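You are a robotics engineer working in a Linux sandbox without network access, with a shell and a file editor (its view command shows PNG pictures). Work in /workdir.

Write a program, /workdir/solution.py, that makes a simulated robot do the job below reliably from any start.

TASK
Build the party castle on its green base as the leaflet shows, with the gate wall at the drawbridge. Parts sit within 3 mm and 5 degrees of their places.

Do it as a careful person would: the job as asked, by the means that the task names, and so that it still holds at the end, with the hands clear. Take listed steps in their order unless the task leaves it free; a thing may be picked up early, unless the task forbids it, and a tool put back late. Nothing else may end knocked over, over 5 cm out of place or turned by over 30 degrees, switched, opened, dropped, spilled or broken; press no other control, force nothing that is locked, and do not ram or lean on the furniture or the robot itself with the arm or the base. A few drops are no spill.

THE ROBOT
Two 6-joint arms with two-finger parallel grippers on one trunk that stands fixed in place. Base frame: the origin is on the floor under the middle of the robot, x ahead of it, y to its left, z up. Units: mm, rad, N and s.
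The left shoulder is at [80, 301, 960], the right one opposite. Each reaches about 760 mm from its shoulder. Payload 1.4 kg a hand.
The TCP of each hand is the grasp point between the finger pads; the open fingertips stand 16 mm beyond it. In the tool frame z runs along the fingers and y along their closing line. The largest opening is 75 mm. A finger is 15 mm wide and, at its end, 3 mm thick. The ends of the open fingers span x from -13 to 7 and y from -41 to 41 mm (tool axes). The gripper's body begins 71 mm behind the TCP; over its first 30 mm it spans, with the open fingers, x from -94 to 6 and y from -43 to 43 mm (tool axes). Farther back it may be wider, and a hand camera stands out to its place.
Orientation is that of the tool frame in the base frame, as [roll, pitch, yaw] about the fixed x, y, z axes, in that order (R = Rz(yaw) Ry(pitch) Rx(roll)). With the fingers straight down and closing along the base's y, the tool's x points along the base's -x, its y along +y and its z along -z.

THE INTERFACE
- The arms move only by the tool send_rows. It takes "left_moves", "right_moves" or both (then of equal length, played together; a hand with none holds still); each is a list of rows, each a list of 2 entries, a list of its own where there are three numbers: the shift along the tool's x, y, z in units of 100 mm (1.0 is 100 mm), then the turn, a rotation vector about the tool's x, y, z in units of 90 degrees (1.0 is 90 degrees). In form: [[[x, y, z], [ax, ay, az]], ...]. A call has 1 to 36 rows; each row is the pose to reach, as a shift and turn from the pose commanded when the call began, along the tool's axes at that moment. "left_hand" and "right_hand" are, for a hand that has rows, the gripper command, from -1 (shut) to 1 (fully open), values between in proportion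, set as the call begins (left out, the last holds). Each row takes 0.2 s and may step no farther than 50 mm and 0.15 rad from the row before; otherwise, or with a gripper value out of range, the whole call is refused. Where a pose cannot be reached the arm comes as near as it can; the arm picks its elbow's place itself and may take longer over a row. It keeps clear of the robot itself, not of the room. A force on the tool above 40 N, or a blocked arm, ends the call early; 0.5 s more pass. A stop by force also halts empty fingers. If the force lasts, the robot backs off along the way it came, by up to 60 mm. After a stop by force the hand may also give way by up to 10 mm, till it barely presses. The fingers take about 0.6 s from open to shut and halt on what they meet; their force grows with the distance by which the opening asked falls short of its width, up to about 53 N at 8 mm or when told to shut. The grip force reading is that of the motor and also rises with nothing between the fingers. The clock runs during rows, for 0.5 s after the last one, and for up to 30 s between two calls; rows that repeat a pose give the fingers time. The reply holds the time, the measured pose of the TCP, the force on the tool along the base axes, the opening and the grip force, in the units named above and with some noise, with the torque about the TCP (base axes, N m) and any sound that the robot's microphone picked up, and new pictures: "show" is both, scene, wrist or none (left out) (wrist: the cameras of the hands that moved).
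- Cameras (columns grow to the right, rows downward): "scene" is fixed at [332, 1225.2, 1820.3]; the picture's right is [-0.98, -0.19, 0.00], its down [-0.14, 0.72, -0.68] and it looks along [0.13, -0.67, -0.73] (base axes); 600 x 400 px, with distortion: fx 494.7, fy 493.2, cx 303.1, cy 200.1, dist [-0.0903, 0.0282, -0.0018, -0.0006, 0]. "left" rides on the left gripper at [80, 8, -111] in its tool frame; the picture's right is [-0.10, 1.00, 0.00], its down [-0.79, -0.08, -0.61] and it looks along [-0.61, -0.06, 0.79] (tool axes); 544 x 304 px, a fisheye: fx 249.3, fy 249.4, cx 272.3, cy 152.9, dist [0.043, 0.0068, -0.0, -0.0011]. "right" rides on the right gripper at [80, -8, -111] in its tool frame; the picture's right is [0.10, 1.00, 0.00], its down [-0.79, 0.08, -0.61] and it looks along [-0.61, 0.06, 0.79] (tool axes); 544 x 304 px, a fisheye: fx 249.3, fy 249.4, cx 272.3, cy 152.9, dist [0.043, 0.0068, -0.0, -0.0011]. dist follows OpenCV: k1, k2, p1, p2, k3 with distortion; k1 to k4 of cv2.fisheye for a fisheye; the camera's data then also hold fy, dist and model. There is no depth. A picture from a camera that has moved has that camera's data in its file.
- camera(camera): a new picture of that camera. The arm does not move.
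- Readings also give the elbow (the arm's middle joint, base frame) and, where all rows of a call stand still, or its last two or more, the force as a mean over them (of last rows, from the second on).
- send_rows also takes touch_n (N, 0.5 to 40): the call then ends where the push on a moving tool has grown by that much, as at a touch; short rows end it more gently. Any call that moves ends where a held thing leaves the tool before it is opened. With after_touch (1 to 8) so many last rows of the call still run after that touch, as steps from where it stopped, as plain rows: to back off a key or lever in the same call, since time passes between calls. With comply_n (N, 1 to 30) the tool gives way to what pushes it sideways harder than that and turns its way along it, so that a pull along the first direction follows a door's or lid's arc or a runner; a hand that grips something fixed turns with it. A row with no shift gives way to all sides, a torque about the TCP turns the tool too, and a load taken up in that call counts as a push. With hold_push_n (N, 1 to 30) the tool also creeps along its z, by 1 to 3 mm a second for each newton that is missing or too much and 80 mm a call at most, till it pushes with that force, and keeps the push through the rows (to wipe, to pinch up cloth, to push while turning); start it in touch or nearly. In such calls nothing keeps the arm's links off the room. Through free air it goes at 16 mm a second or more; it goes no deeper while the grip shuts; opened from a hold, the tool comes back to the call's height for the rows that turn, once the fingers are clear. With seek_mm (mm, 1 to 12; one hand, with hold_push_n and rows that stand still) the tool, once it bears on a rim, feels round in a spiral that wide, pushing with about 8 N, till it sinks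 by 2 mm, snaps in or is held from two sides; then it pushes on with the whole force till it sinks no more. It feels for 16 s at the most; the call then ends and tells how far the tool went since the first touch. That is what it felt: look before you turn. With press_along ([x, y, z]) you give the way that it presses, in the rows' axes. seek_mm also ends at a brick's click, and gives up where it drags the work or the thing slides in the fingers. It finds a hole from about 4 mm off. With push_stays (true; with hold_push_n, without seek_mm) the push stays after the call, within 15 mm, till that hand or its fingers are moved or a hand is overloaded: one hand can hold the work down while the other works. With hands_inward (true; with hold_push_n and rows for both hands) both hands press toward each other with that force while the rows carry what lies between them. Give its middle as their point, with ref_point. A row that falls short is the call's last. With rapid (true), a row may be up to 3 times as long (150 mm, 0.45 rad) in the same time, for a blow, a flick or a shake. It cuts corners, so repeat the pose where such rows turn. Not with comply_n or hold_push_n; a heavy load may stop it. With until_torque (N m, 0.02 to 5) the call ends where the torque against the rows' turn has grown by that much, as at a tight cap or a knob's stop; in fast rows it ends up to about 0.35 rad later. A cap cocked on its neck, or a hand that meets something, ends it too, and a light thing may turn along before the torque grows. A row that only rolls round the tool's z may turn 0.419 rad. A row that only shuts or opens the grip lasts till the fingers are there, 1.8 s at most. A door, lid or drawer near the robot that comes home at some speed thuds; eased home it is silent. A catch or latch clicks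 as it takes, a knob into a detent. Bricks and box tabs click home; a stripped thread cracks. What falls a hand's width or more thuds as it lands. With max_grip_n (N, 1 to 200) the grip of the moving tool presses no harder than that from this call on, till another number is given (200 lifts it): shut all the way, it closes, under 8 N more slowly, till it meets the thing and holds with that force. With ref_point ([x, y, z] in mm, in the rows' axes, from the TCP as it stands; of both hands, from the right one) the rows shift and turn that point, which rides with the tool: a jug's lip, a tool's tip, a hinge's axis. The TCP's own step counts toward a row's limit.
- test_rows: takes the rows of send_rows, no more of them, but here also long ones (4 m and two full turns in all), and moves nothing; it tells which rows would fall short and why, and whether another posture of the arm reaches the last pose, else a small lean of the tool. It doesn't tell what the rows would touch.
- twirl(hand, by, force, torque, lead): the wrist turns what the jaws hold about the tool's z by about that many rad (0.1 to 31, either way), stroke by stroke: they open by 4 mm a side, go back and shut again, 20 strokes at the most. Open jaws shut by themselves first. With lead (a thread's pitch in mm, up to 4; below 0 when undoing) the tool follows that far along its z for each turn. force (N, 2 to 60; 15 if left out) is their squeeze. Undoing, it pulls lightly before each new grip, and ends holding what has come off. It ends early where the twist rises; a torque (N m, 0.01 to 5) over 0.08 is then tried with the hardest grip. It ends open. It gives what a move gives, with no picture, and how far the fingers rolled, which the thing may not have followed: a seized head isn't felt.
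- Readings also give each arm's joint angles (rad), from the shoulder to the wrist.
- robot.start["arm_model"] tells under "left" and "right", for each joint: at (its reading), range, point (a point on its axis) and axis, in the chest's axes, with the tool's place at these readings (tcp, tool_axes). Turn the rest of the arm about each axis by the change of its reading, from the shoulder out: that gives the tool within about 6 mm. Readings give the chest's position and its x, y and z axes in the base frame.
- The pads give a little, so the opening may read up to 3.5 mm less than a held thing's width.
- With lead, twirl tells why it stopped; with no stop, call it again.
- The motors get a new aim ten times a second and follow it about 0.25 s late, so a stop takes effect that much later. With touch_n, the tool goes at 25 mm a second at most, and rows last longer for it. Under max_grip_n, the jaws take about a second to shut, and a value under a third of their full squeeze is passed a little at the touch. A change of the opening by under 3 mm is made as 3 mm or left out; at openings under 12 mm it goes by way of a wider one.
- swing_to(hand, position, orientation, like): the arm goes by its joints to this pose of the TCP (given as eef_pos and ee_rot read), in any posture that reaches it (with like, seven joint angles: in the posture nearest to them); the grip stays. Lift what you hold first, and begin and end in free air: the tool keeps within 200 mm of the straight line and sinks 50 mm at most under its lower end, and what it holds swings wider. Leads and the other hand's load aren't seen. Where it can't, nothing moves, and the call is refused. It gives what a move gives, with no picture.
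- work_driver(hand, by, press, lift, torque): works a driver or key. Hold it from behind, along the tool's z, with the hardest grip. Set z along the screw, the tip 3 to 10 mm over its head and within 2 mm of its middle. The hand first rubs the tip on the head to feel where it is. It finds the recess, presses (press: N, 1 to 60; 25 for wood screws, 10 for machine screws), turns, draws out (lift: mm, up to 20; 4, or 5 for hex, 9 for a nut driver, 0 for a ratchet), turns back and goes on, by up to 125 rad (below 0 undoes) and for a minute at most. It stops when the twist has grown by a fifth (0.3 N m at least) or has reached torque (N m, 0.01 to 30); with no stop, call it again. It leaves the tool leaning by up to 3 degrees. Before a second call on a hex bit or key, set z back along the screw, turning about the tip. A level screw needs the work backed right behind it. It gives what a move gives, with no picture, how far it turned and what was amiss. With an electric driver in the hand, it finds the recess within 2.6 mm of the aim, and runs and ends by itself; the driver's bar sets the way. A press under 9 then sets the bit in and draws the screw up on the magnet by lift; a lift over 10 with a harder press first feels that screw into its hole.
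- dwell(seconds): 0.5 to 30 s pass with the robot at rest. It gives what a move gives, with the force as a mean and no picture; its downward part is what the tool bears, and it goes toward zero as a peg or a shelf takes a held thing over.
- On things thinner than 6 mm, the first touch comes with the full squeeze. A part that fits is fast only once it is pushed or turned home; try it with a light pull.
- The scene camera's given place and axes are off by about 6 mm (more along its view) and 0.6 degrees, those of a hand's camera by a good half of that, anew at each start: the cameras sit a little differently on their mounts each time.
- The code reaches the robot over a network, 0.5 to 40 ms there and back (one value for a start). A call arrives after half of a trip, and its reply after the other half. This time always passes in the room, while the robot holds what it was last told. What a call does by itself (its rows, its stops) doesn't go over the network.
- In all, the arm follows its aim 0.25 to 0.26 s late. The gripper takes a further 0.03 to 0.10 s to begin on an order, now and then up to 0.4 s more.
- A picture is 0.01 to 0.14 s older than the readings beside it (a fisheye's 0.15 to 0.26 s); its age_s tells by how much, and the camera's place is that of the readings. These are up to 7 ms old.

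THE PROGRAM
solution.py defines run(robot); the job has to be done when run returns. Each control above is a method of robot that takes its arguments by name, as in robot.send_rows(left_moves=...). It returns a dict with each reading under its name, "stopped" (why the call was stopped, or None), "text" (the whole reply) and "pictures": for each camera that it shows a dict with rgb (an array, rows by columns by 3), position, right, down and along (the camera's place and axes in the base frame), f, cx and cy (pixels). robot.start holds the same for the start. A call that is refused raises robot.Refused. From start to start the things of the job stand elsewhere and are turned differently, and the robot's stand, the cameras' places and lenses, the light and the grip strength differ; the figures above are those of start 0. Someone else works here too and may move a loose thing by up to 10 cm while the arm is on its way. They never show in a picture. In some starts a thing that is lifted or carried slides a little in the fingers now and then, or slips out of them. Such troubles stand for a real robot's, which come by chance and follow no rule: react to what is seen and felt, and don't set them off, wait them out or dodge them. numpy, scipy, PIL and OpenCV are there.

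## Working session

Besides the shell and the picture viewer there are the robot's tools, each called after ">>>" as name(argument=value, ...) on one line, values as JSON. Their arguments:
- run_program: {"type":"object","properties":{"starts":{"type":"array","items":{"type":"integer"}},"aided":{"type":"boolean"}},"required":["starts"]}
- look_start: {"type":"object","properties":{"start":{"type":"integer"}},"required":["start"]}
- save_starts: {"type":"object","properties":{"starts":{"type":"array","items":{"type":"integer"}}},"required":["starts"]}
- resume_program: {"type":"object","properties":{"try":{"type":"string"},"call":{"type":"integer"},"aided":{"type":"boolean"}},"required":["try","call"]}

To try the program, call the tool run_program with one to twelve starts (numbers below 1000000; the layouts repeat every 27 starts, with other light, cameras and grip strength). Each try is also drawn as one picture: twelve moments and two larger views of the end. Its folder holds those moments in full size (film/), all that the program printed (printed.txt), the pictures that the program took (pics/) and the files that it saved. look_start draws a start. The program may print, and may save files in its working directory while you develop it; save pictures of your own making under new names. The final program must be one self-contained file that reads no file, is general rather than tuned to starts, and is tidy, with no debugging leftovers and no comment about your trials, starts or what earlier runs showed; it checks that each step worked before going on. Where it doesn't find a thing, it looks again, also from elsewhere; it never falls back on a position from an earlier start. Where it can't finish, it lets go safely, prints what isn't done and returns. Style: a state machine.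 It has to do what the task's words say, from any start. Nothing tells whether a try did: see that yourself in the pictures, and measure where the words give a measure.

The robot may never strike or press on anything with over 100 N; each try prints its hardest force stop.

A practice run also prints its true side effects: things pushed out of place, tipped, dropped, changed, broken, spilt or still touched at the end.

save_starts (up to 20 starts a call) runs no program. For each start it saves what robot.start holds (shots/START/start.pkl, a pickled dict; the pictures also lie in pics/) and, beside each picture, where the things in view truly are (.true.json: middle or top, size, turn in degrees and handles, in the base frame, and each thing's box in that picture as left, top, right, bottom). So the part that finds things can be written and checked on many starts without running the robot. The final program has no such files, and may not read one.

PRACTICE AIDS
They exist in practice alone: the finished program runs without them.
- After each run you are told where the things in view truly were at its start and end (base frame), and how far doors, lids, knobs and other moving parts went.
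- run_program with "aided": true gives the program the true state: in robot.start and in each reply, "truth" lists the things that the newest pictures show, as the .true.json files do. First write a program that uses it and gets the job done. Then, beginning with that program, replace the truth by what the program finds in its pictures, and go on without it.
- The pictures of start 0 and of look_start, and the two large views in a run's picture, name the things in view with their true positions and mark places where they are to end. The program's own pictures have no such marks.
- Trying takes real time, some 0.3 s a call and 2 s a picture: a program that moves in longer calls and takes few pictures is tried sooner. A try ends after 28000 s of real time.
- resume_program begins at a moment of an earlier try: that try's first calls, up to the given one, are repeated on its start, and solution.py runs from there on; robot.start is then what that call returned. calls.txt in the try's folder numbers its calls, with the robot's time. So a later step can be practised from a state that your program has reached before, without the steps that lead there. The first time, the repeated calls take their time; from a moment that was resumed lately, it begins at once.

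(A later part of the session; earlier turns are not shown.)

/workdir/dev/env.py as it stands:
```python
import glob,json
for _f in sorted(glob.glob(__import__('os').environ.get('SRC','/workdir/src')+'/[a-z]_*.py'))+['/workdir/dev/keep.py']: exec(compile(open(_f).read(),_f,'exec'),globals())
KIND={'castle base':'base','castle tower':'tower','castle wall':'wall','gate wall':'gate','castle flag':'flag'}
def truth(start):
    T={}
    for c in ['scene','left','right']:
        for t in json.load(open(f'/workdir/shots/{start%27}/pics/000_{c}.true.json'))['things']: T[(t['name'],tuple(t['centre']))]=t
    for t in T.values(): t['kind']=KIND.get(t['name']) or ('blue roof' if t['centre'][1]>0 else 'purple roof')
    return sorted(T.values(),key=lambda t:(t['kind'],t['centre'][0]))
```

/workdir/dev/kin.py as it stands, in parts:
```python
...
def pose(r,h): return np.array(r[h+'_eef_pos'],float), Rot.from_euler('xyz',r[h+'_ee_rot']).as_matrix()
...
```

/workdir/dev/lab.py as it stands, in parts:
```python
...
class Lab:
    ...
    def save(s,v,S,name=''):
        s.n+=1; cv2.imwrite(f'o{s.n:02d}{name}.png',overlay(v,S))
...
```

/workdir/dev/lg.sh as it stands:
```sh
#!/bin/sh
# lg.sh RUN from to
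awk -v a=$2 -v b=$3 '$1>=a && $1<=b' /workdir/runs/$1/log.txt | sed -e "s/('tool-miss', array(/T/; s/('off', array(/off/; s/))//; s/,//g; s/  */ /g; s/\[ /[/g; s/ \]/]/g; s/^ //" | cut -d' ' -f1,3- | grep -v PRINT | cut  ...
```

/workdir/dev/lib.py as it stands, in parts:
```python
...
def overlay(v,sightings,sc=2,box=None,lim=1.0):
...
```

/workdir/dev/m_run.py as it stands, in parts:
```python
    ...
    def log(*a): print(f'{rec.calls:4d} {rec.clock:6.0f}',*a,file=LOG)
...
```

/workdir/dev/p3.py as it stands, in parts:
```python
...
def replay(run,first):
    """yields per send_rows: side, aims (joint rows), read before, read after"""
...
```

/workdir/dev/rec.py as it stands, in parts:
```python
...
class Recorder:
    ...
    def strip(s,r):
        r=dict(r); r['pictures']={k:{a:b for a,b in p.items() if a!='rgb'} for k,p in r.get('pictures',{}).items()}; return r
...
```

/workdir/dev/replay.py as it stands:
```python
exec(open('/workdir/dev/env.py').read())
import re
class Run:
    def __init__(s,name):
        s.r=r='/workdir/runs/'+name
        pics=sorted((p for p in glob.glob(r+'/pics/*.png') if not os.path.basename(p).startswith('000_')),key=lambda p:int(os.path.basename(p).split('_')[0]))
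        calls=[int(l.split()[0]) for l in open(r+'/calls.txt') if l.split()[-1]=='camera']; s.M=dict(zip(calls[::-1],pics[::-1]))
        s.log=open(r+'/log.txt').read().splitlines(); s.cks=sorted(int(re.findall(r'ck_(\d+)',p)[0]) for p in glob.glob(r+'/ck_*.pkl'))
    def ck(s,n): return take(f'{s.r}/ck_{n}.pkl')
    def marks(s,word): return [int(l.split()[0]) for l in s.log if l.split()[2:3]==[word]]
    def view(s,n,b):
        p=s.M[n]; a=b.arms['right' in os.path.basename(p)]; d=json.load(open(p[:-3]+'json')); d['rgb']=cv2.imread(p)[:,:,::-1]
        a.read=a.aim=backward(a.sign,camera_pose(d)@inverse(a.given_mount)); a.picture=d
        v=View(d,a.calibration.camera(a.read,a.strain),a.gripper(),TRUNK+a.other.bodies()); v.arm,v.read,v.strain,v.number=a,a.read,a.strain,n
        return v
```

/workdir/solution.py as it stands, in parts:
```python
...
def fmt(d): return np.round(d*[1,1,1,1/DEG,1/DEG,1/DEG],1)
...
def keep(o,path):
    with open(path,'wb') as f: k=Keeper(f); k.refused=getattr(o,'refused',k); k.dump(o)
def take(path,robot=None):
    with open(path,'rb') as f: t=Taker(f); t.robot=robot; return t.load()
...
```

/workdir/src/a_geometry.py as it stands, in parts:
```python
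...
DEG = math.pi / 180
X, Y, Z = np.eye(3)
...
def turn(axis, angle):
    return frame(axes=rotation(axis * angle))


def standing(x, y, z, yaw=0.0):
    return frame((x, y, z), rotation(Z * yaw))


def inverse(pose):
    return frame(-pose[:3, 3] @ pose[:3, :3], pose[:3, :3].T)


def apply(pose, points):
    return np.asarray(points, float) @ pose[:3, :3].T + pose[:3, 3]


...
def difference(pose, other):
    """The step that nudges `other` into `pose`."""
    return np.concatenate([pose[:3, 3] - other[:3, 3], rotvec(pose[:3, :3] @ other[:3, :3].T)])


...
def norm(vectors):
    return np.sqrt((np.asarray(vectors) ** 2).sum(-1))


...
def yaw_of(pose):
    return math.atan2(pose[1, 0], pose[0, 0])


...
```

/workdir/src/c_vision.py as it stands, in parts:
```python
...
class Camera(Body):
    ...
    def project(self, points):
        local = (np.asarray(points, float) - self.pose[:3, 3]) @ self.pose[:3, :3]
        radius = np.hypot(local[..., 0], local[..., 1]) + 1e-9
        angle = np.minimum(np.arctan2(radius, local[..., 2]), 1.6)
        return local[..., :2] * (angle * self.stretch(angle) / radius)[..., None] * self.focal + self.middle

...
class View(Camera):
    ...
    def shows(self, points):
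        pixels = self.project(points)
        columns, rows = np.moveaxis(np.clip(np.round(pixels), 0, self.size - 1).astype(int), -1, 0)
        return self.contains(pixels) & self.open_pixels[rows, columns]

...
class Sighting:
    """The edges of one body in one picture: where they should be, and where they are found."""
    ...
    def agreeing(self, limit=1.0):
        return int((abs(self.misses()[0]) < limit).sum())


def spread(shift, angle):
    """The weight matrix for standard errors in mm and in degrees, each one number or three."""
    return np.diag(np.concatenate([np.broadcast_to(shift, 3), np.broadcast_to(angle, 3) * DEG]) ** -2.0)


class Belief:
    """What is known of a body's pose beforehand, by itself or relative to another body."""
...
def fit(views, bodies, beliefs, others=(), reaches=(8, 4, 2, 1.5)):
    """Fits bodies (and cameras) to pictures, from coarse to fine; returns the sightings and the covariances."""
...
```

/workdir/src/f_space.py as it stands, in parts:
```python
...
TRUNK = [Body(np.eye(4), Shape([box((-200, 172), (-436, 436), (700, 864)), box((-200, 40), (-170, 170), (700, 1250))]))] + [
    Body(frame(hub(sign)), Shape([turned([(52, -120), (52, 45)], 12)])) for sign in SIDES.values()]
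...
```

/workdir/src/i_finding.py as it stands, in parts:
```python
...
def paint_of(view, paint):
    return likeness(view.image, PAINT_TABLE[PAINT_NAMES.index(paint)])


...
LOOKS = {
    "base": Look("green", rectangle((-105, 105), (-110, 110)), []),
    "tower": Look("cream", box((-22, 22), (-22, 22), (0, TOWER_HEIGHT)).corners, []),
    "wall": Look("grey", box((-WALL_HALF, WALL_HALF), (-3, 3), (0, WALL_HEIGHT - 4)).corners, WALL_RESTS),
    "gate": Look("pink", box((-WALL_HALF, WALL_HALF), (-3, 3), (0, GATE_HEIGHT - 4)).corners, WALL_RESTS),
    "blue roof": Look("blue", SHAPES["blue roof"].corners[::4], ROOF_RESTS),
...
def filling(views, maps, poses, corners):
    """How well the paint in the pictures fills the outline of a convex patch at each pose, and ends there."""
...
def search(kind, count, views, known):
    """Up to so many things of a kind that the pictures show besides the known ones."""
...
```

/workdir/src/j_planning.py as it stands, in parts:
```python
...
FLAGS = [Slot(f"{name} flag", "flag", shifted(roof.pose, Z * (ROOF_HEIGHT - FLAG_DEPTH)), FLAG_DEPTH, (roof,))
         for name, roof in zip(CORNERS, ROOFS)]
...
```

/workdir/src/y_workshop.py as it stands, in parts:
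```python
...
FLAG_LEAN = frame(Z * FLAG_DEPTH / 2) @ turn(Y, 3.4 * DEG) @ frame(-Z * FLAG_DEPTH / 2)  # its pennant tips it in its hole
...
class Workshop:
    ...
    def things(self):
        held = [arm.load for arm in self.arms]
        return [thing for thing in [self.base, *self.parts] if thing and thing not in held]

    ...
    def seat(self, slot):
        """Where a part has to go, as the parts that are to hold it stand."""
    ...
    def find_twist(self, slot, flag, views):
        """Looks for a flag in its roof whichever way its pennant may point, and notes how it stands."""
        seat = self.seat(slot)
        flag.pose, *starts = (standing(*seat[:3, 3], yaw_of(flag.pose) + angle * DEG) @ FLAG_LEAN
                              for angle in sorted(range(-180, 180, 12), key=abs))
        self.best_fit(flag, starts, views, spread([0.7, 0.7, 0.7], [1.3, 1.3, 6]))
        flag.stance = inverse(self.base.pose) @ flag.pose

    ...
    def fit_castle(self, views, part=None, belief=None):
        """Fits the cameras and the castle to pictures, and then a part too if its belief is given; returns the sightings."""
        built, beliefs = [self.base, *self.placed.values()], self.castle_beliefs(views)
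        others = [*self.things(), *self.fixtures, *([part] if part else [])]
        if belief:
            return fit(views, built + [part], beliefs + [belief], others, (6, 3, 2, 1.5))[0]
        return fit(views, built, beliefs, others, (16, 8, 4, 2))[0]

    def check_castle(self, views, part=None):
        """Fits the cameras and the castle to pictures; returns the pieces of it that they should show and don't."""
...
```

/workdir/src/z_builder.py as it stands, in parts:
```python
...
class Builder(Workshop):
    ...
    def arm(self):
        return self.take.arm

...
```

```bash
cd /workdir && dev/lg.sh 034_start153 800 830 200 | head -40; echo ....; dev/lg.sh 034_start153 940 1000 200 | grep -v "shake\|miss \[" | head -60
```

```text
801 GRASP
801 confirm flag True [-0.6 -2.7 0.4 3.6 -1.7 0.2] 84:102 T[45.7 47.1 167.2 13.3 -21.7 -6.7] true [-3 3 -2] L5 Y-1
803 confirm flag True [0.6 2.2 5. -1.8 0.7 0.5] 85:104/56:71 T[-4.6 8.8 46.2 1.9 -0.3 -0.6] true [-4 -1 -8] L5 Y-1
805 confirm flag True [0.5 2.2 -0.3 -0.9 -0. -0.9] 83:106/63:77/60:69 T[-1.1 2.8 17.2 1.2 0.2 0.9] true [-4 -3 -8] L5 Y-0
807 confirm flag True [-0.3 -0.3 -0.3 -1.9 0.6 0.2] 82:104/77:93/54:67/54:64 T[0.4 -1. 1.2 2.2 -0.6 -0.1] true [-4 -4 -8] L5 Y-0
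808 grip 0 -> 3.8 F [-1.3 -1. 1.4]
809 TROUBLE stopped in row 5 (left hand): the held thing left the tool; the commanded pose is now the measured one
809 RECOVER
812 CHOOSE
812 INSPECT
827 seen None 55:82/6:7/82:104/104:117 true [-3 2 0] L0 Y1
827 seen front right tower 173:207/0:0/45:103/72:97 [0.1 -0.1 -0.1 0.1 0.2 1.3] true [-4 3 0] L0 Y-1
827 seen front left tower 161:194/56:59/176:221/228:261 [0.2 -0.2 -0.3 0.2 -0.1 -0.3] true [-3 1 0] L0 Y0
827 seen back right tower 122:178/50:78/0:0/100:161 [0.1 0.1 0.1 -0.1 0. 0.9] true [-4 1 0] L0 Y-0
827 seen back left tower 79:112/168:208/141:142/198:233 [-0.5 -0. -0.1 -0.1 -0. -0.4] true [-3 1 0] L0 Y0
827 seen back wall 6:10/0:4/0:0/21:30 [0.1 -0.1 -0.1 0.2 0.5 -1.6] true [-3 2 0] L0 Y1
827 seen left wall 16:18/48:51/88:91/38:43 [-0.3 0.3 0.1 -0.1 -0. 0.5] true [-4 2 0] L0 Y0
827 seen right wall 20:30/23:48/31:44/7:7 [0. 0. 0. 0.2 -0. -0.2] true [-4 2 0] L0 Y1
827 seen gate 44:58/0:0/6:6/4:5 [0.1 -0.1 0.1 0.1 -0.1 -0.2] true [-4 2 0] L0 Y1
827 seen back right roof 71:73/65:68/48:48/52:56 [0.4 -0.1 0.2 -0. 0.7 0.] true [-4 2 0] L0
827 seen front right roof 62:74/27:28/59:59/47:47 [0.3 0. 0.2 0. 0.7 -0.1] true [-4 3 0] L0
827 seen back left roof 68:81/70:71/71:73/54:57 [-0. 0.3 0.1 -0.7 0.4 0.1] true [-4 1 0] L0
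827 seen front left roof 55:77/62:64/64:65/56:57 [-0.5 -0.4 0.1 0.3 -0.2 -0.] true [-3 2 0] L0
827 seen front right flag 29:38/4:57/11:89/34:88 [0. 0.2 1.3 1. 3.7 -1.8] true [-145 8 0] L4 Y0
827 seen front left flag 80:90/39:90/42:88/20:22 [-0.9 -0.5 0.9 0.7 3.1 1.8] true [-4 1 0] L4 Y-3
827 CHOOSE
827 TAKE_STOCK
....
940 dip F [-2.4 1.8 1.4]
942 castle base 0:0/4:8 [-0. 0. -0.1] part 20:42/57:87 cam 2.1 2.2 off [0.4 -0.4 17.1 -1.4 -1.3 0.5] true [-3 1 1] L2 Y-3
942 PUSH_HOME
945 castle base 1:1/5:8 [-0.2 -0.1 0.1] part 15:18/44:61 cam 2.3 2.5 off [1.2 0. -0.6 -1. -0.4 0.] true [-3 1 2] L1 Y-3
946 grip 23.0 -> 23.1 F [2.7 -0.3 2.6]
947 CHECK_PLACE
949 castle base 0:0/3:8 [0.3 -0.2 -0.1] part 27:77/56:89 cam 2.1 2.7 off [-2.2 0.8 -0.4 1.5 6.9 16.] true [-3 -3 4] L2 Y-19
949 TROUBLE the back right flag is not home
949 RECOVER
949 CHOOSE
949 -> back right flag [572 165 901] left pinch [2. 0. 50.] tilt 31 in part 38 skew 0 open 29.0 rest None cpu 0
949 APPROACH
954 GRASP
954 confirm flag True [8.3 0.6 4.2 0.4 3.5 3.8] 48:79 T[-68.1 -18.1 115.6 3.8 -2.6 -23.9] true [-13 -5 1] L2 Y-23
956 confirm flag None [0. 0. 0. 0. 0. 0.] 48:81/13:66 T[-11.4 -3. 60.7 -0.4 -0.9 -0.] true [-13 -5 1] L2 Y-23
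956 TROUBLE a straight move is out of reach
956 RECOVER
956 CHOOSE
956 -> back right flag [582 166 904] left pinch [2. 0. 50.] tilt 27 in part 38 skew 16 open 41.0 rest None cpu 0
956 APPROACH
959 GRASP
959 confirm flag None [0. 0. 0. 0. 0. 0.] 17:98 T[-40.1 46.5 119.5 7. -1.2 0.9] true [-13 -5 1] L2 Y-23
961 confirm flag True [4.2 -3. -1.6 -2.2 1.5 -0.9] 30:99/38:77 T[-19.1 -1.3 55.6 2.1 -1.6 0.5] true [-18 -3 3] L2 Y-22
963 confirm flag True [1.5 -0.9 -0.8 1.5 0.1 -0.4] 31:98/38:78/47:76 T[-6.8 2.2 22.7 -1.7 -0.1 0.5] true [-20 -1 4] L2 Y-22
965 confirm flag True [0.6 1.2 -1.7 -0.3 -2.3 -2.9] 45:96/42:75/44:73/50:77 T[1.2 0.1 6.6 0. 2. 3.1] true [-19 -1 5] L2 Y-19
971 trim F [13.1 -3.8 2.7]
972 grip 0 -> 0.0 F [12.2 -3.5 2.8]
973 grip 0 -> 0.0 F [10.6 -3.8 2.1]
973 TROUBLE the fingers stop at 0.0 mm on the flag
973 RECOVER
975 CHOOSE
975 -> back right flag [588 163 900] left pinch [2. 0. 50.] tilt 35 in part 45 skew 0 open 29.0 rest None cpu 0
975 APPROACH
978 GRASP
978 confirm flag True [3.8 5.9 3.5 0.8 1.8 0.5] 41:73 T[-65.3 -3.5 124. -17.6 0.6 9.5] true [-24 -7 2] L2 Y-19
980 confirm flag True [0.5 -0. -0.5 -2.3 -1.5 0.3] 39:76/46:75 T[-12. -5.8 56.9 2. 1. -0.2] true [-24 -8 2] L2 Y-19
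982 confirm flag True [-4.2 -0.8 3.8 -0.3 -1.1 -0.5] 35:76/43:73/48:74 T[-0.1 -1.1 9.9 0.4 2. 0.5] true [-19 -7 -2] L2 Y-19
984 confirm flag True [-2.8 -0.8 3. 0.4 -1.4 -0.6] 33:74/43:72/44:74/47:71 T[2.5 1. -6.4 -0.5 1.7 0.6] true [-16 -6 -6] L2 Y-18
990 trim F [-8.3 3. -2.7]
991 grip 0 -> 2.1 F [-4.1 1.7 -0.5]
993 grip 0 -> 2.1 F [-3.9 1.3 -2.2]
993 CHOOSE
993 CARRY
994 POST_OBSERVER
997 LINE_UP
999 SLID [-7.3 2.8 -8.1 -1.9 -4.2 -0.2] 65:88/75:98 2.1 true [-3 3 -2] L5 Y1
999 castle base 0:0/0:0 [-0.5 0.2 0.1] part 65:88/75:99 cam 2.2 2.3 true [-3 3 -2] L5 Y1
```

```bash
cd /workdir && cat dev/ov.py | head -30; dev/lg.sh 034_start161 857 900 170; python3 dev/ov.py 034_start161 859 861 865 874 878 892 -s 3 -c 130 -n 3
```

```text
# ov.py RUN call [call...] [-c crop] : overlays of the fits made on the pictures of these calls
import sys,pickle,glob,cv2,numpy as np
a=sys.argv[1:]; crop=0; cols=2; sc=1.5
for k in('-c','-n','-s'):
    if k in a:
        i=a.index(k); v=float(a[i+1]); del a[i:i+2]
        if k=='-c': crop=int(v)
        elif k=='-n': cols=int(v)
        else: sc=v
r=glob.glob('/workdir/runs/'+a[0])[0]; F=pickle.load(open(r+'/fits.pkl','rb')); ims=[]
import os
pics=sorted((p for p in glob.glob(r+'/pics/*.png') if not os.path.basename(p).startswith('000_')),key=lambda p:int(os.path.basename(p).split('_')[0]))
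calls=[int(l.split()[0]) for l in open(r+'/calls.txt') if l.split()[-1]=='camera']; M=dict(zip(calls[::-1],pics[::-1]))
for n in map(int,a[1:]):
    p=[M[n]] if n in M else []
    if not p: print('no picture',n); continue
    im=cv2.resize(cv2.imread(p[0]),None,fx=sc,fy=sc,interpolation=cv2.INTER_CUBIC); f=[x for x in F if x[1]==n]; c=np.array(im.shape[1::-1])/2
    if f:
        P=f[-1][3]; c=(np.median(P[:,:2],0)+.5)*sc
        for u,v,e in P:
            x,y=int(round((u+.5)*sc-.5)),int(round((v+.5)*sc-.5)); im[max(y,0):max(y+1+(sc>2),0),max(x,0):max(x+1+(sc>2),0)]=(0,0,255) if np.isnan(e) else (0,255,255) if abs(e)>1 else (255,255,0)
    if crop: im=cv2.getRectSubPix(im,(crop,crop),(int(c[0]),int(c[1])))
    im=im[::-1,::-1].copy(); cv2.putText(im,f'{n} {f[-1][0] if f else ""}',(3,14),0,.5,(0,255,255),1); ims.append(im)
while len(ims)%cols: ims.append(0*ims[0])
cv2.imwrite('/workdir/viz/a.png',np.vstack([np.hstack(ims[i:i+cols]) for i in range(0,len(ims),cols)]))
859 flag twist 4.9 lean 2.3 72:84 tool-miss [-9.1 -21.8 53.7 0.5 -0.5 -0.1] touch nan true [-9 6 0] L3 Y1
860 TURN_FLAG
861 flag twist 5.0 lean 2.9 58:65 tool-miss [0.9 0.1 3.8 -0.5 0.2 -0.2] touch 25.1 true [-9 6 0] L3 Y1
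862 grip 29.13797372550436 -> 30.1 F [-1.6 -2.2 -0.8]
863 grip 24.13797372550436 -> 23.0 F [-1. -1.9 0.5]
864 grip 75.0 -> 74.6 F [-1.1 -1.8 0.4]
865 flag twist -11.6 lean 3.1 63:66 tool-miss [0.7 0.8 3.8 -0.6 0.1 -0.1] touch 7.4 true [-9 6 0] L4 Y1
866 grip 75.0 -> 74.6 F [-1.9 -2.2 0.4]
867 CHOOSE
867 REACH_FLAG
872 flag twist -10.6 lean 3.8 86:91 tool-miss [-4.5 10.5 55.4 0.4 -0.2 0.1] touch nan true [-9 7 1] L4 Y-0
873 TURN_FLAG
874 flag twist -9.0 lean 4.2 66:88 tool-miss [-1. -1.1 0.8 -0. -0.4 -0.4] touch 32.7 true [-10 7 2] L4 Y-2
875 grip 34.07045879284224 -> 34.6 F [-3.1 0.9 0.]
876 grip 29.07045879284224 -> 27.5 F [-4. 1.2 -0.1]
877 grip 75.0 -> 74.9 F [-3.4 1.2 -0.4]
878 flag twist 20.6 lean 3.6 46:58 tool-miss [-1.1 -1.7 -0.2 -0.2 -0.2 -0.4] touch -4.0 true [-16 6 1] L3 Y-27
879 grip 75.0 -> 74.9 F [-3.7 0.9 -0.3]
880 CHOOSE
880 REACH_FLAG
885 flag twist -6.6 lean 3.4 51:68 tool-miss [-10.8 -19.4 52.5 0.1 -0.6 -0.] touch nan true [-9 6 0] L3 Y-0
885 CHOOSE
885 REACH_FLAG
890 flag twist -6.7 lean 3.7 85:91 tool-miss [-2.6 10.3 54.6 0.3 -0.3 0.2] touch nan true [-10 7 1] L3 Y0
891 TURN_FLAG
892 flag twist 18.1 lean 2.9 43:59 tool-miss [0.3 0.1 0.5 -0.2 -0.4 0.] touch 4.5 true [-16 6 1] L3 Y-24
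893 grip 75.0 -> 74.9 F [-3.1 1.3 0.7]
894 CHOOSE
894 REACH_FLAG
899 flag twist -7.0 lean 4.2 0:91 tool-miss [-7.1 -22.8 53.7 0.3 -0.4 -0.1] touch nan true [-9 7 1] L3 Y0
899 CHOOSE
899 FINISH
```

View /workdir/viz/a.png

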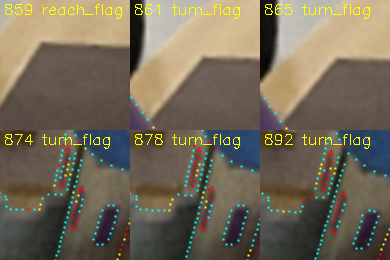

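```bash
cd /workdir && cat > dev/t54.py <<'E'
# t54.py RUN calls... : flag fits in watch_flag pictures
exec(open('/workdir/dev/replay.py').read())
from PIL import Image
R=Run(sys.argv[1]); ims=[]
for n in map(int,sys.argv[2:]):
    b=R.ck(min(c for c in R.cks if c>=n))
    for a in b.arms: a.opening=75
    b0=R.ck(max(c for c in R.cks if c<n)); b.placed,b.parts,b.base=b0.placed,b0.parts,b0.base
    slot=b.slot; flag=b.placed[slot]
    v=R.view(n,b); b.check_castle([v],flag); t0=yaw_of(flag.stance)/DEG
    b.find_twist(slot,flag,[v]); s=Sighting(v,flag,b.things()); s.search(1.5)
    print(n,slot.name,'from %.1f to %.1f'%(t0,yaw_of(flag.stance)/DEG),s.agreeing(),len(s.points))
    im=overlay(v,[s],4); c=v.project(flag.centre)*4
    ims.append(cv2.getRectSubPix(im,(400,400),(int(c[0]),int(c[1])))[::-1,::-1])
while len(ims)%3: ims.append(0*ims[0])
Image.fromarray(np.vstack([np.hstack(ims[i:i+3]) for i in range(0,len(ims),3)])).save('viz/a.png')
E
python3 dev/t54.py 034_start161 861 865 872 874 878 892
```

```text
861 back left flag from 5.0 to 5.1 60 67
865 back left flag from 5.0 to -11.4 64 68
872 back left flag from -11.6 to -10.6 86 91
874 back left flag from -11.6 to -9.1 67 88
878 back left flag from -11.6 to 23.2 42 56
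892 back left flag from -6.6 to 17.5 43 59
```

View /workdir/viz/a.png

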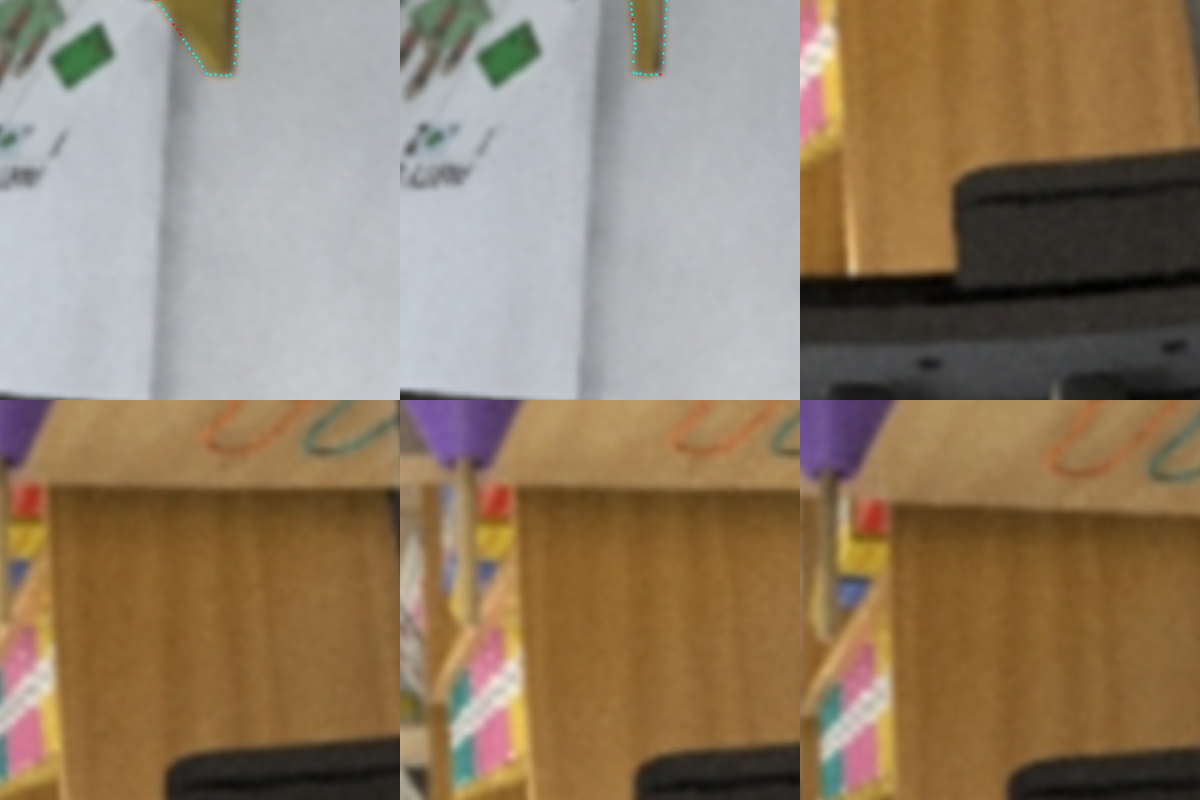

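```bash
cd /workdir && tail -3 dev/keep.py && sed -i 's/im=overlay(v,\[s\],4);/im=overlay(v,[s],4)[::-1,::-1].copy();/' dev/t54.py && python3 dev/t54.py 034_start161 861 865 872 874 878 892 >/dev/null
```

```text
    for k,i in enumerate(ims): cv2.putText(i,str(labels[k] if labels else k),(3,14),0,.5,(255,255,0),1)
    while len(ims)%cols: ims.append(np.zeros_like(ims[0]))
    cv2.imwrite(out,np.vstack([np.hstack(ims[i:i+cols]) for i in range(0,len(ims),cols)])[:,:,::-1])
```

View /workdir/viz/a.png

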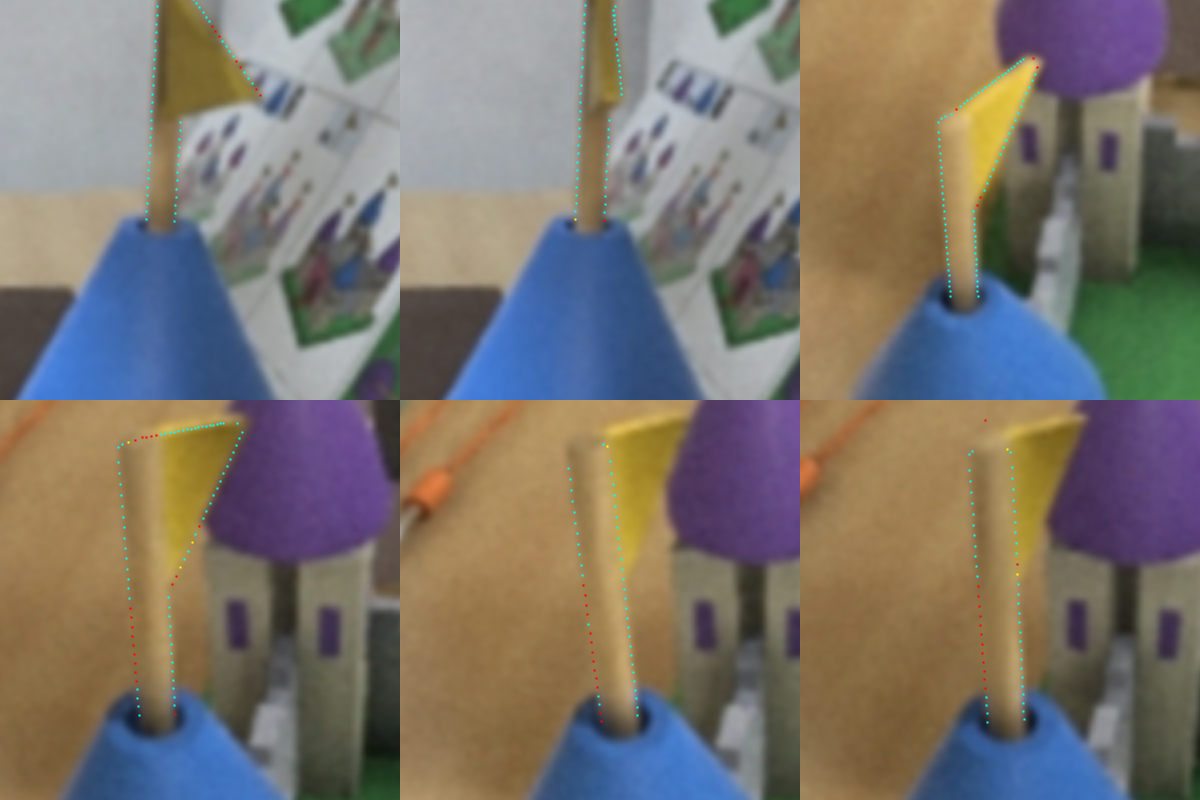

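```bash
cd /workdir && cat > dev/t55.py <<'E'
exec(open('/workdir/dev/replay.py').read())
R=Run(sys.argv[1]); n=int(sys.argv[2])
b=R.ck(min(c for c in R.cks if c>=n))
for a in b.arms: a.opening=75
b0=R.ck(max(c for c in R.cks if c<n)); b.placed,b.parts,b.base=b0.placed,b0.parts,b0.base
slot=b.slot; flag=b.placed[slot]
v=R.view(n,b); b.fit_castle([v],flag); seat=b.seat(slot)
m=paint_of(v,'yellow')
for t in range(-24,37,6):
    flag.pose=p=seat@turn(Z,t*DEG)@FLAG_LEAN
    f=filling([v],[m],p[None],LOOKS['flag'].corners)[0]
    s=fit([v],[flag],[Belief(flag,spread([.7,.7,.7],[1.3,1.3,6]))],b.things(),(8,4,2,1.5))[0][0]
    print(t,'fill %.2f'%f,'-> %.1f'%(yaw_of(inverse(seat)@flag.pose)/DEG),s.agreeing(),len(s.points),fmt(difference(flag.pose,p)),'fill %.2f'%filling([v],[m],flag.pose[None],LOOKS['flag'].corners)[0])
c=np.int32(v.project(flag.centre)); cv2.imwrite('viz/a.png',cv2.resize(np.hstack([v.image[c[1]-50:c[1]+50,c[0]-50:c[0]+50,::-1],np.repeat(m[c[1]-50:c[1]+50,c[0]-50:c[0]+50,None]*255,3,2)]),None,fx=4,fy=4)[::-1,::-1])
E
python3 dev/t55.py 034_start161 878
```

```text
-24 fill 0.11 -> -14.9 30 91 [-0.9 -0.6  0.7 -0.4  0.6  9.1] fill 0.18
-18 fill 0.15 -> -11.5 33 90 [-0.7 -0.6  0.6 -0.3  0.3  6.5] fill 0.20
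-12 fill 0.19 -> -0.8 37 73 [-0.6 -0.7  0.8  0.6 -0.2 11.1] fill 0.37
-6 fill 0.20 -> -3.8 46 80 [ 1.3 -0.3  0.9  0.2 -0.7  2.2] fill 0.31
0 fill 0.21 -> -3.4 43 77 [ 1.3 -0.2  0.8  0.8 -0.6 -3.4] fill 0.27
6 fill 0.25 -> -0.8 35 73 [ 0.5 -0.3  0.7  0.7 -1.  -6.9] fill 0.35
12 fill 0.21 -> 10.1 40 60 [ 0.2  0.1  0.5 -0.2  1.1 -1.8] fill 0.19
18 fill 0.04 -> 18.9 46 58 [ 0.3  0.2  0.3 -0.3  0.5  1. ] fill 0.00
24 fill 0.00 -> 23.1 41 54 [ 0.3  0.3 -0.  -0.6  0.2 -0.9] fill 0.00
30 fill 0.00 -> 29.6 34 68 [ 0.4  0.1  0.4  0.3 -0.  -0.5] fill 0.00
36 fill 0.00 -> 35.8 32 67 [ 0.5  0.   0.4  0.6 -0.3 -0.2] fill 0.00[ WARN:0@0.922] global loadsave.cpp:1063 imwrite_ Unsupported depth image for selected encoder is fallbacked to CV_8U.
```

View /workdir/viz/a.png

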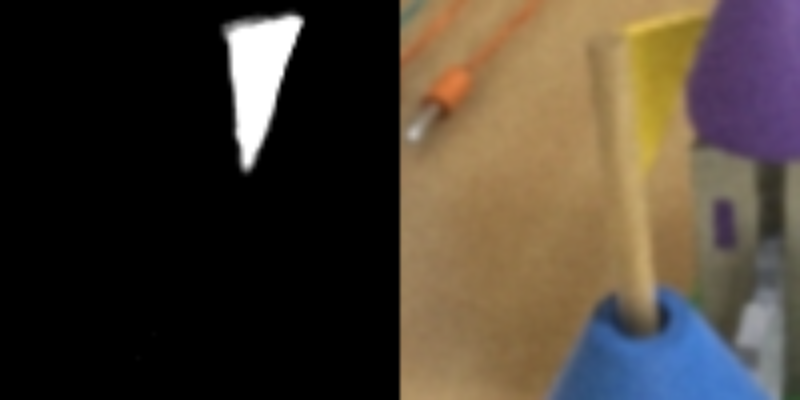

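```bash
cd /workdir && cat > dev/t56.py <<'E'
import re,glob,sys
for f in sorted(sum((glob.glob(f'/workdir/runs/{r}*/log.txt') for r in sys.argv[1:]),[])):
    L=open(f).read().splitlines(); name=None; out=[]
    for i,l in enumerate(L):
        m=re.search(r'-> (\w+ \w+ flag).*(left|right) pinch.*tilt (\d+) in part (\d+)',l)
        if m: name=m.groups()
        if l.endswith('CHECK_PLACE') and name:
            pre=[x for x in L[i-4:i] if ' off ' in x][-1:]; post=[x for x in L[i:i+6] if ' off ' in x][:1]
            g=lambda x:(re.sub(r' +',' ',re.search(r'off \[(.*?)\]',x[0]).group(1)).strip(),re.search(r'true.*\] (.*)',x[0]).group(1) if 'true [' in x[0] else '') if x else None
            print(f.split('/')[-2][4:],l.split()[0],name[0][:-5],name[1][0],name[2],'|',*g(pre),'|',*(g(post) or ()))
        if l.endswith('REACH_FLAG'):
            j=i+1
            while j<len(L) and not L[j].endswith('CHOOSE'): j+=1
            print('      turn',l.split()[0],[re.search(r'twist (\S+)',x).group(1)+re.search(r' (Y\S+)|$',x).group(0) for x in L[i:j] if 'flag twist' in x])
E
python3 dev/t56.py 034
```

```text
start141 743 back left r 43 | -1.1 -0.1 0.6 0.2 0.2 -0.4 L1 Y2 | 0.3 -0.2 0.5 0.5 -3.6 2.9 L4 Y-0
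      turn 745 ['3.3 Y-1', '2.9 Y-0', '3.0 Y-0', '1.2 Y-1']
start141 815 back left r 53 | 1.2 0.8 1.6 0.8 -0.3 -0.7 L0 Y0 | 0.9 0.3 1.5 1.3 -3.3 1.4 L4 Y0
start141 858 front left l 30 | -0.4 0.3 -0.8 0.1 1.3 -1.1 L4 Y3 | -0.3 -0. -0.1 0. -1.4 0.2 L4 Y2
start141 901 back right l 43 | -0.1 0.2 1.1 0.1 -0.9 -0.2 L1 Y0 | 0.1 -0.2 0.5 0.9 -1.8 0.5 L3 Y-1
start149 732 back left r 47 | 1.1 0.2 1.5 1.5 -2.2 -0.6 L2 Y-0 | 0.3 -0.1 1.5 -0.2 -2.8 -3.5 L4 Y-0
      turn 734 ['-2.9 Y-1', '-5.1 Y1', '-4.2 Y2', '-1.6 Y0', '0.0 Y-0']
start149 801 front left l 24 | -1.1 -1. -2.3 -0.1 0.7 -1.3 L3 Y1 | 0.6 -0.3 0.2 1.4 -2.5 -0.3 L4 Y-0
start149 866 front right l 8 | 0.2 -1.9 3.2 -1. -0.4 -0.4 L4 Y-1 | 0.7 0.1 0.9 2.1 -2.6 -0.8 L4 Y-0
start149 930 back right r 54 | 3.1 1.4 3.1 1.9 -3.7 0.2 L1 Y-0 | 0.5 0.4 0. 2.1 -1.5 1.3 L4 Y-0
start150 642 back right l 46 | 0.3 0.4 0.8 -0.3 -0.5 1. L1 Y-5 | 0.6 1.1 1.1 3.9 -0.4 0.2 L3 Y-4
start150 687 front left l 23 | -0. -0.5 1. -0.8 0.1 2.2 L1 Y1 | 0.1 0.5 1.4 4.2 0.9 5.5 L4 Y-1
      turn 689 ['4.3 Y-0', '3.8 Y0', '0.6 Y1']
start150 763 front right l 22 | 1. -0.5 1. -0. -0.9 0.3 L3 Y0 | 1.6 0.1 0.7 2. -1.9 2.1 L3 Y-1
start150 807 back left l 38 | 1.1 -0.6 1.8 -0.3 -0.7 0.8 L1 Y4 | 1.1 0.1 0.7 1.9 -1.3 5.8 L3 Y-1
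      turn 825 ['4.4 Y1', '4.1 Y1', '1.0 Y1']
start152 1144 back right l 49 | 1.3 -0.2 1.4 -1. -5.8 0.6 L6 Y-1 | 0.6 0.8 0.8 4. 0.9 3.6 L4 Y-2
      turn 1146 ['2.8 Y-1', '0.2 Y2']
start152 1192 front left l 15 | 0.6 -0.1 0.8 -0.3 -1. 0.7 L1 Y-0 | 0.3 0.9 0.3 3.5 0.6 -0.1 L4 Y-0
start152 1248 front right l 28 | 0.8 -0.9 2. -0.6 -0.8 0.6 L4 Y-1 | 0.9 -0.2 0.7 0.8 -0.7 9. L4 Y-10
      turn 1250 ['6.9 Y-7', '6.7 Y-7', '4.5 Y-5', '-1.2 Y1']
start152 1316 back left l 45 | -0. -0.6 0.7 -1.3 -0.1 22.5 L0 Y3 | 0.1 0.1 0.9 3. 0.5 24.4 L4 Y-1
      turn 1334 ['14.4 Y9', '10.4 Y13', '9.7 Y4', '-8.2 Y1']
      turn 1349 ['-6.7 Y-1', '-7.4 Y0', '-4.4 Y-1', '3.6 Y-3']
      turn 1366 ['1.6 Y-1', '-0.1 Y1']
start153 754 front right l 37 | 0.7 -0.2 1.4 0.4 -1.5 -1.3 L5 Y-88 | -0.8 0.4 1. 1.2 3.8 -0.3 L5 Y-89
start153 794 front left l 23 | 0.2 -0.1 0.7 -0.1 -0.3 -0. L1 Y-1 | -0.3 -0.5 0.9 0.4 2.3 -0.8 L4 Y-0
start153 882 back left l 15 | 0.7 0.3 0.4 0.7 -0.8 -0.6 L1 Y-3 | 0.2 0. -0.7 0.8 0.1 2.8 L2 Y-6
      turn 884 ['-3.6 Y0']
      turn 889 ['-2.7 Y-1', '-3.2 Y-0', '-1.5 Y-2', '-2.8 Y0', '-0.4 Y1']
start153 947 back right l 30 | 1.2 0. -0.6 -1. -0.4 0. L1 Y-3 | -2.2 0.8 -0.4 1.5 6.9 16. L2 Y-19
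start153 1048 back right l 35 | 0.7 0.1 0.4 -0.3 -0.9 -19. L1 Y2 | -0.5 0.4 1.1 1.7 3.7 -18.3 L4 Y2
      turn 1066 ['-17.4 Y1', '-16.1 Y-0', '-5.7 Y-2', '-2.1 Y-0', '-2.0 Y-0', '12.2 Y-7']
      turn 1089 ['3.1 Y3', '3.7 Y2', '1.9 Y2', '2.0 Y2', '-2.5 Y2']
      turn 1108 ['-0.8 Y-0', '22.1 Y-23']
      turn 1115 ['-17.9 Y17']
      turn 1118 ['-0.7 Y-0']
start155 699 front left l 28 | 1.7 -1.1 2.5 -1.1 -0.7 -0.5 L0 Y11 | 0.5 -0. 2.3 3. 1.8 -0.2 L4 Y1
start155 740 front right l 29 | 0.9 0.2 1.3 0.1 -0.2 0.7 L4 Y0 | 0.5 -0.2 1.7 0. -0. -6.5 L4 Y8
      turn 742 ['1.3 Y-0']
start155 791 back right r 38 | -0.3 -0.2 0.9 -0.8 -0.1 -0.4 L1 Y1 | 2.5 1. 1.4 3.7 -1.6 -1.3 L4 Y2
start155 832 back left l 32 | 0.8 -0.5 1.7 -0.3 -0.9 0.7 L0 Y1 | 1.3 0.7 1.1 3.3 0.1 0. L4 Y2
start156 854 back right l 45 | 0. -0.6 1.4 -0.2 -0.9 1.6 L4 Y-1 | -0.8 0.3 1. 3.6 2.1 3. L4 Y-3
      turn 856 ['3.6 Y-4', '3.3 Y-3', '-2.4 Y2']
start156 906 front right l 22 | 0.3 -0.8 0.7 -2.2 -1. 0.8 L0 Y8 | -0.8 0.3 1.2 3.5 1.6 5.2 L4 Y3
      turn 908 ['7.2 Y1', '7.5 Y1', '3.9 Y1', '2.6 Y1', '0.6 Y0']
start156 962 front left l 15 | 0.3 -0.1 1.2 -0.1 -0.1 0. L0 Y1 | -0.1 0.9 0.8 3.6 0.4 1.1 L4 Y0
start156 998 back left l 30 | 1.4 -0.7 1.1 -1.5 -5.4 1.2 L5 Y1 | 0.7 0.7 0.8 3.6 -0.4 3.5 L3 Y-1
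      turn 1016 ['3.4 Y-1', '0.6 Y2']
start161 680 back right l 38 | 1.7 -0.8 1.5 -0.1 -1.3 1.1 L1 Y5 | 1.3 1.5 0.1 4.8 -1.6 10.2 L4 Y-5
      turn 682 ['4.4 Y1', '4.2 Y1', '3.3 Y1', '0.3 Y1']
start161 745 front right l 22 | -0.2 -0.5 1. 0.1 -0.6 0.8 L1 Y2 | -0.2 -0.6 0.9 1.8 0.1 1.5 L3 Y1
start161 787 front left l 15 | 0.6 0.1 0.9 -0.5 -0.8 0.2 L1 Y0 | 0.2 0.5 0. 0.8 -0.2 1.2 L1 Y-1
start161 838 back left l 30 | -0.1 -0.5 0.5 0.1 0.5 1.7 L3 Y5 | 1.2 0.6 0.3 2.2 -1. 5. L3 Y1
      turn 856 ['4.9 Y1', '5.0 Y1', '-11.6 Y1']
      turn 867 ['-10.6 Y-0', '-9.0 Y-2', '20.6 Y-27']
      turn 880 ['-6.6 Y-0']
      turn 885 ['-6.7 Y0', '18.1 Y-24']
      turn 894 ['-7.0 Y0']
```

```bash
cd /workdir && cat > dev/flagset.py <<'E'
# flagset.py RUN... : collects (builder state, slot, views, true twist) for flags standing in their roofs
exec(open('/workdir/dev/replay.py').read())
os.makedirs('flagset',exist_ok=True)
for f in sorted(sum((glob.glob(f'runs/{r}*/log.txt') for r in sys.argv[1:]),[])):
    name=f.split('/')[1]; R=Run(name); L=R.log; cams=sorted(R.M); cases=[]
    for i,l in enumerate(L):
        n=int(l.split()[0]) if l.split() and l.split()[0].isdigit() else None
        y=re.search(r' L(\d+) Y(\S+)$',l)
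        if not y or 'true [' not in l: continue
        d=np.array(re.search(r'true \[(.*?)\]',l).group(1).split(),float)
        if norm(d)>40: continue
        state=next(x.split()[2] for x in L[i::-1] if re.match(r'^ *\d+ +\d+ [A-Z_]+$',x))
        if 'flag twist' in l: cases.append(('watch',[n],None,float(re.search(r'twist (\S+)',l).group(1))+float(y.group(2)),int(y.group(1))))
        elif state=='CHECK_PLACE' and ' off ' in l: cases.append(('place',[n-1,n],None,float(re.search(r'off \[(.*?)\]',l).group(1).split()[-1])+float(y.group(2)),int(y.group(1))))
        elif state=='INSPECT' and re.search(r'seen \w+ \w+ flag',l):
            first=next(int(x.split()[0]) for x in L[i::-1] if x.endswith('INSPECT'))
            cases.append(('inspect',[c for c in cams if first<c<=n],re.search(r'seen (\w+ \w+ flag)',l).group(1),float(re.search(r'\[(.*?)\]',l).group(1).split()[-1])+float(y.group(2)),int(y.group(1))))
    for kind,calls,sname,twist,lean in cases:
        n=calls[-1]
        later=[c for c in R.cks if c>=n]
        if not later or abs(twist)>60: continue
        b1=R.ck(min(later)); b=R.ck(max(c for c in R.cks if c<n))
        slot=next(s for s in FLAGS if s.name==sname) if sname else b1.slot
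        if slot not in FLAGS: continue
        if kind=='place':
            flag=b.arm.load; b.arm.load=None; b.arm.opening=b.arm.release; b.arm.other.opening=0
            if flag is None: continue
            flag.pose=b.seat(slot)@standing(0,0,0,yaw_of(b1.change))@FLAG_LEAN; flag.stance=slot.pose
        else:
            flag=b.placed[slot]
            for a,a1 in zip(b.arms,b1.arms): a.opening=a1.opening; a.read=a1.read
            if kind=='watch': b1.arm.opening=75; b.arms[b1.arms.index(b1.arm)].opening=75
        try:
            if kind=='place':
                for c in calls: R.view(c,b)
            views=[R.view(c,b) for c in calls]
        except KeyError: continue
        if kind=='inspect':
            for v in views: v.screens=list(TRUNK)
        b.fit_castle(views,flag if kind=='place' else None)
        b.views=[]; keep((b,slot,flag,views,twist,lean),f'flagset/{name}_{n}_{kind}_{slot.name.replace(" ","")[:-4]}.pkl')
E
time python3 dev/flagset.py 034 031 030 029; ls flagset | wc -l; ls flagset | cut -d_ -f4 | sort | uniq -c; du -sh flagset
```

```text
0
4.0K	flagsetTraceback (most recent call last):
  File "/workdir/dev/flagset.py", line 40, in <module>
    b.fit_castle(views,flag if kind=='place' else None)
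    ~~~~~~~~~~~~^^^^^^^^^^^^^^^^^^^^^^^^^^^^^^^^^^^^^^^
  File "/workdir/src/y_workshop.py", line 306, in fit_castle
    built, beliefs = [self.base, *self.placed.values()], self.castle_beliefs(views)
                                                         ~~~~~~~~~~~~~~~~~~~^^^^^^^
  File "/workdir/src/y_workshop.py", line 302, in castle_beliefs
    + [Belief(part, IN_PLACE, part.stance, base) for part in self.placed.values()])
                              ^^^^^^^^^^^
AttributeError: 'Thing' object has no attribute 'stance'. Did you mean: 'distance'?

real	0m0.798s
user	0m0.865s
sys	0m0.064s
```

```bash
cd /workdir && time python3 dev/flagset.py 034 031; ls flagset | wc -l; ls flagset | cut -d_ -f4 | sort | uniq -c; du -sh flagset
cat > dev/t57.py <<'E'
# t57.py [pattern] : twist errors over the flag set
exec(open('/workdir/dev/env.py').read())
E={}; bad=[]; t0=time.time()
for f in sorted(glob.glob('flagset/*'+(sys.argv[1] if len(sys.argv)>1 else '')+'*')):
    b,slot,flag,views,twist,lean=take(f); kind=f.split('_')[3]
    flag.pose=b.seat(slot)@turn(Z,(0 if kind=='place' and abs(twist)<12 else round(twist/8)*8)*DEG)@FLAG_LEAN
    doubt=b.find_twist(slot,flag,views); e=yaw_of(flag.stance)/DEG-twist
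    E.setdefault(kind,[]).append((e,doubt or 0))
    if abs(e)>2.5: bad.append((f[8:-4],round(e,1),round(doubt or 0,1)))
for k,v in E.items():
    v=np.array(v); e=v[:,0]; print(k,len(e),'median %.1f'%np.median(e),'mad %.2f'%np.median(abs(e)),'>2.5:',(abs(e)>2.5).sum(),'>4:',(abs(e)>4).sum(),'>8:',(abs(e)>8).sum())
print(time.time()-t0); print(*bad,sep='\n')
pickle.dump((bad,E),open('viz/bad.pkl','wb'))
E
python3 dev/t57.py
```

```text
145
     33 inspect
     32 place
     80 watch
45M	flagset
place 32 median -0.0 mad 0.90 >2.5: 5 >4: 3 >8: 1
watch 80 median -0.0 mad 0.96 >2.5: 11 >4: 9 >8: 7
inspect 33 median 0.1 mad 0.90 >2.5: 10 >4: 9 >8: 4
20.60554575920105
('031_start89_1005_inspect_backleft', 51.5, 0)
('034_start141_917_inspect_backright', 4.1, 0)
('034_start149_946_inspect_backleft', 80.9, 0)
('034_start150_644_place_backright', 4.0, 0)
('034_start152_1332_inspect_backleft', 4.5, 0)
('034_start152_1332_inspect_backright', 4.3, 0)
('034_start152_1332_inspect_frontleft', -9.6, 0)
('034_start152_1337_watch_backleft', -9.0, 0)
('034_start152_1339_watch_backleft', -6.2, 0)
('034_start152_1343_watch_backleft', -2.8, 0)
('034_start153_1064_inspect_backright', -91.4, 0)
('034_start153_1079_watch_backright', 15.2, 0)
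('034_start153_1083_watch_backright', 15.5, 0)
('034_start153_1087_watch_backright', 4.2, 0)
('034_start153_1092_watch_backright', -3.3, 0)
('034_start153_1113_watch_backright', 10.9, 0)
('034_start153_1118_watch_backright', -12.3, 0)
('034_start153_825_inspect_frontleft', 7.7, 0)
('034_start153_884_place_backleft', 5.7, 0)
('034_start153_949_place_backright', 13.1, 0)
('034_start156_1014_inspect_backleft', -3.2, 0)
('034_start156_1014_inspect_frontleft', -5.2, 0)
('034_start156_908_place_frontright', -4.0, 0)
('034_start161_682_place_backright', 3.5, 0)
('034_start161_878_watch_backleft', 24.0, 0)
('034_start161_892_watch_backleft', 22.3, 0)
real	0m55.475s
user	1m25.840s
sys	0m0.308s
```

```bash
cd /workdir && cat > dev/t58.py <<'E'
# t58.py names... : crops of flag cases, with the fit and the yellow map
exec(open('/workdir/dev/env.py').read())
rows=[]
for pat in sys.argv[1:]:
    f=glob.glob(f'flagset/*{pat}*')[0]; b,slot,flag,views,twist,lean=take(f); kind=f.split('_')[3]
    flag.pose=b.seat(slot)@turn(Z,(0 if kind=='place' and abs(twist)<12 else round(twist/8)*8)*DEG)@FLAG_LEAN
    b.find_twist(slot,flag,views)
    for v in views:
        if not v.shows(flag.centre): continue
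        s=Sighting(v,flag,b.things()); s.search(1.5); k=250*62/norm(flag.centre-v.pose[:3,3]); sc=max(2,min(6,round(170/k)))
        im=overlay(v,[s],sc)[::-1,::-1].copy(); c=v.project(apply(flag.pose,[12,0,42]))*sc
        im=cv2.getRectSubPix(im,(200,200),(int(c[0]),int(c[1])))[::-1,::-1].copy()
        cv2.putText(im,f'{pat[-14:]} {yaw_of(flag.stance)/DEG-twist:.0f}',(2,12),0,.4,(255,255,0),1); rows.append(im)
while len(rows)%7: rows.append(0*rows[0])
cv2.imwrite('viz/a.png',np.vstack([np.hstack(rows[i:i+7]) for i in range(0,len(rows),7)])[:,:,::-1])
E
python3 dev/t58.py 917_inspect_backright 946_inspect_backleft 644_place 1332_inspect_frontleft 1337_w 1339_w 1079_w 1087_w 1113_w 1118_w 884_place 949_place 908_place 682_place 825_inspect_frontleft
```

```text
(no output)
```

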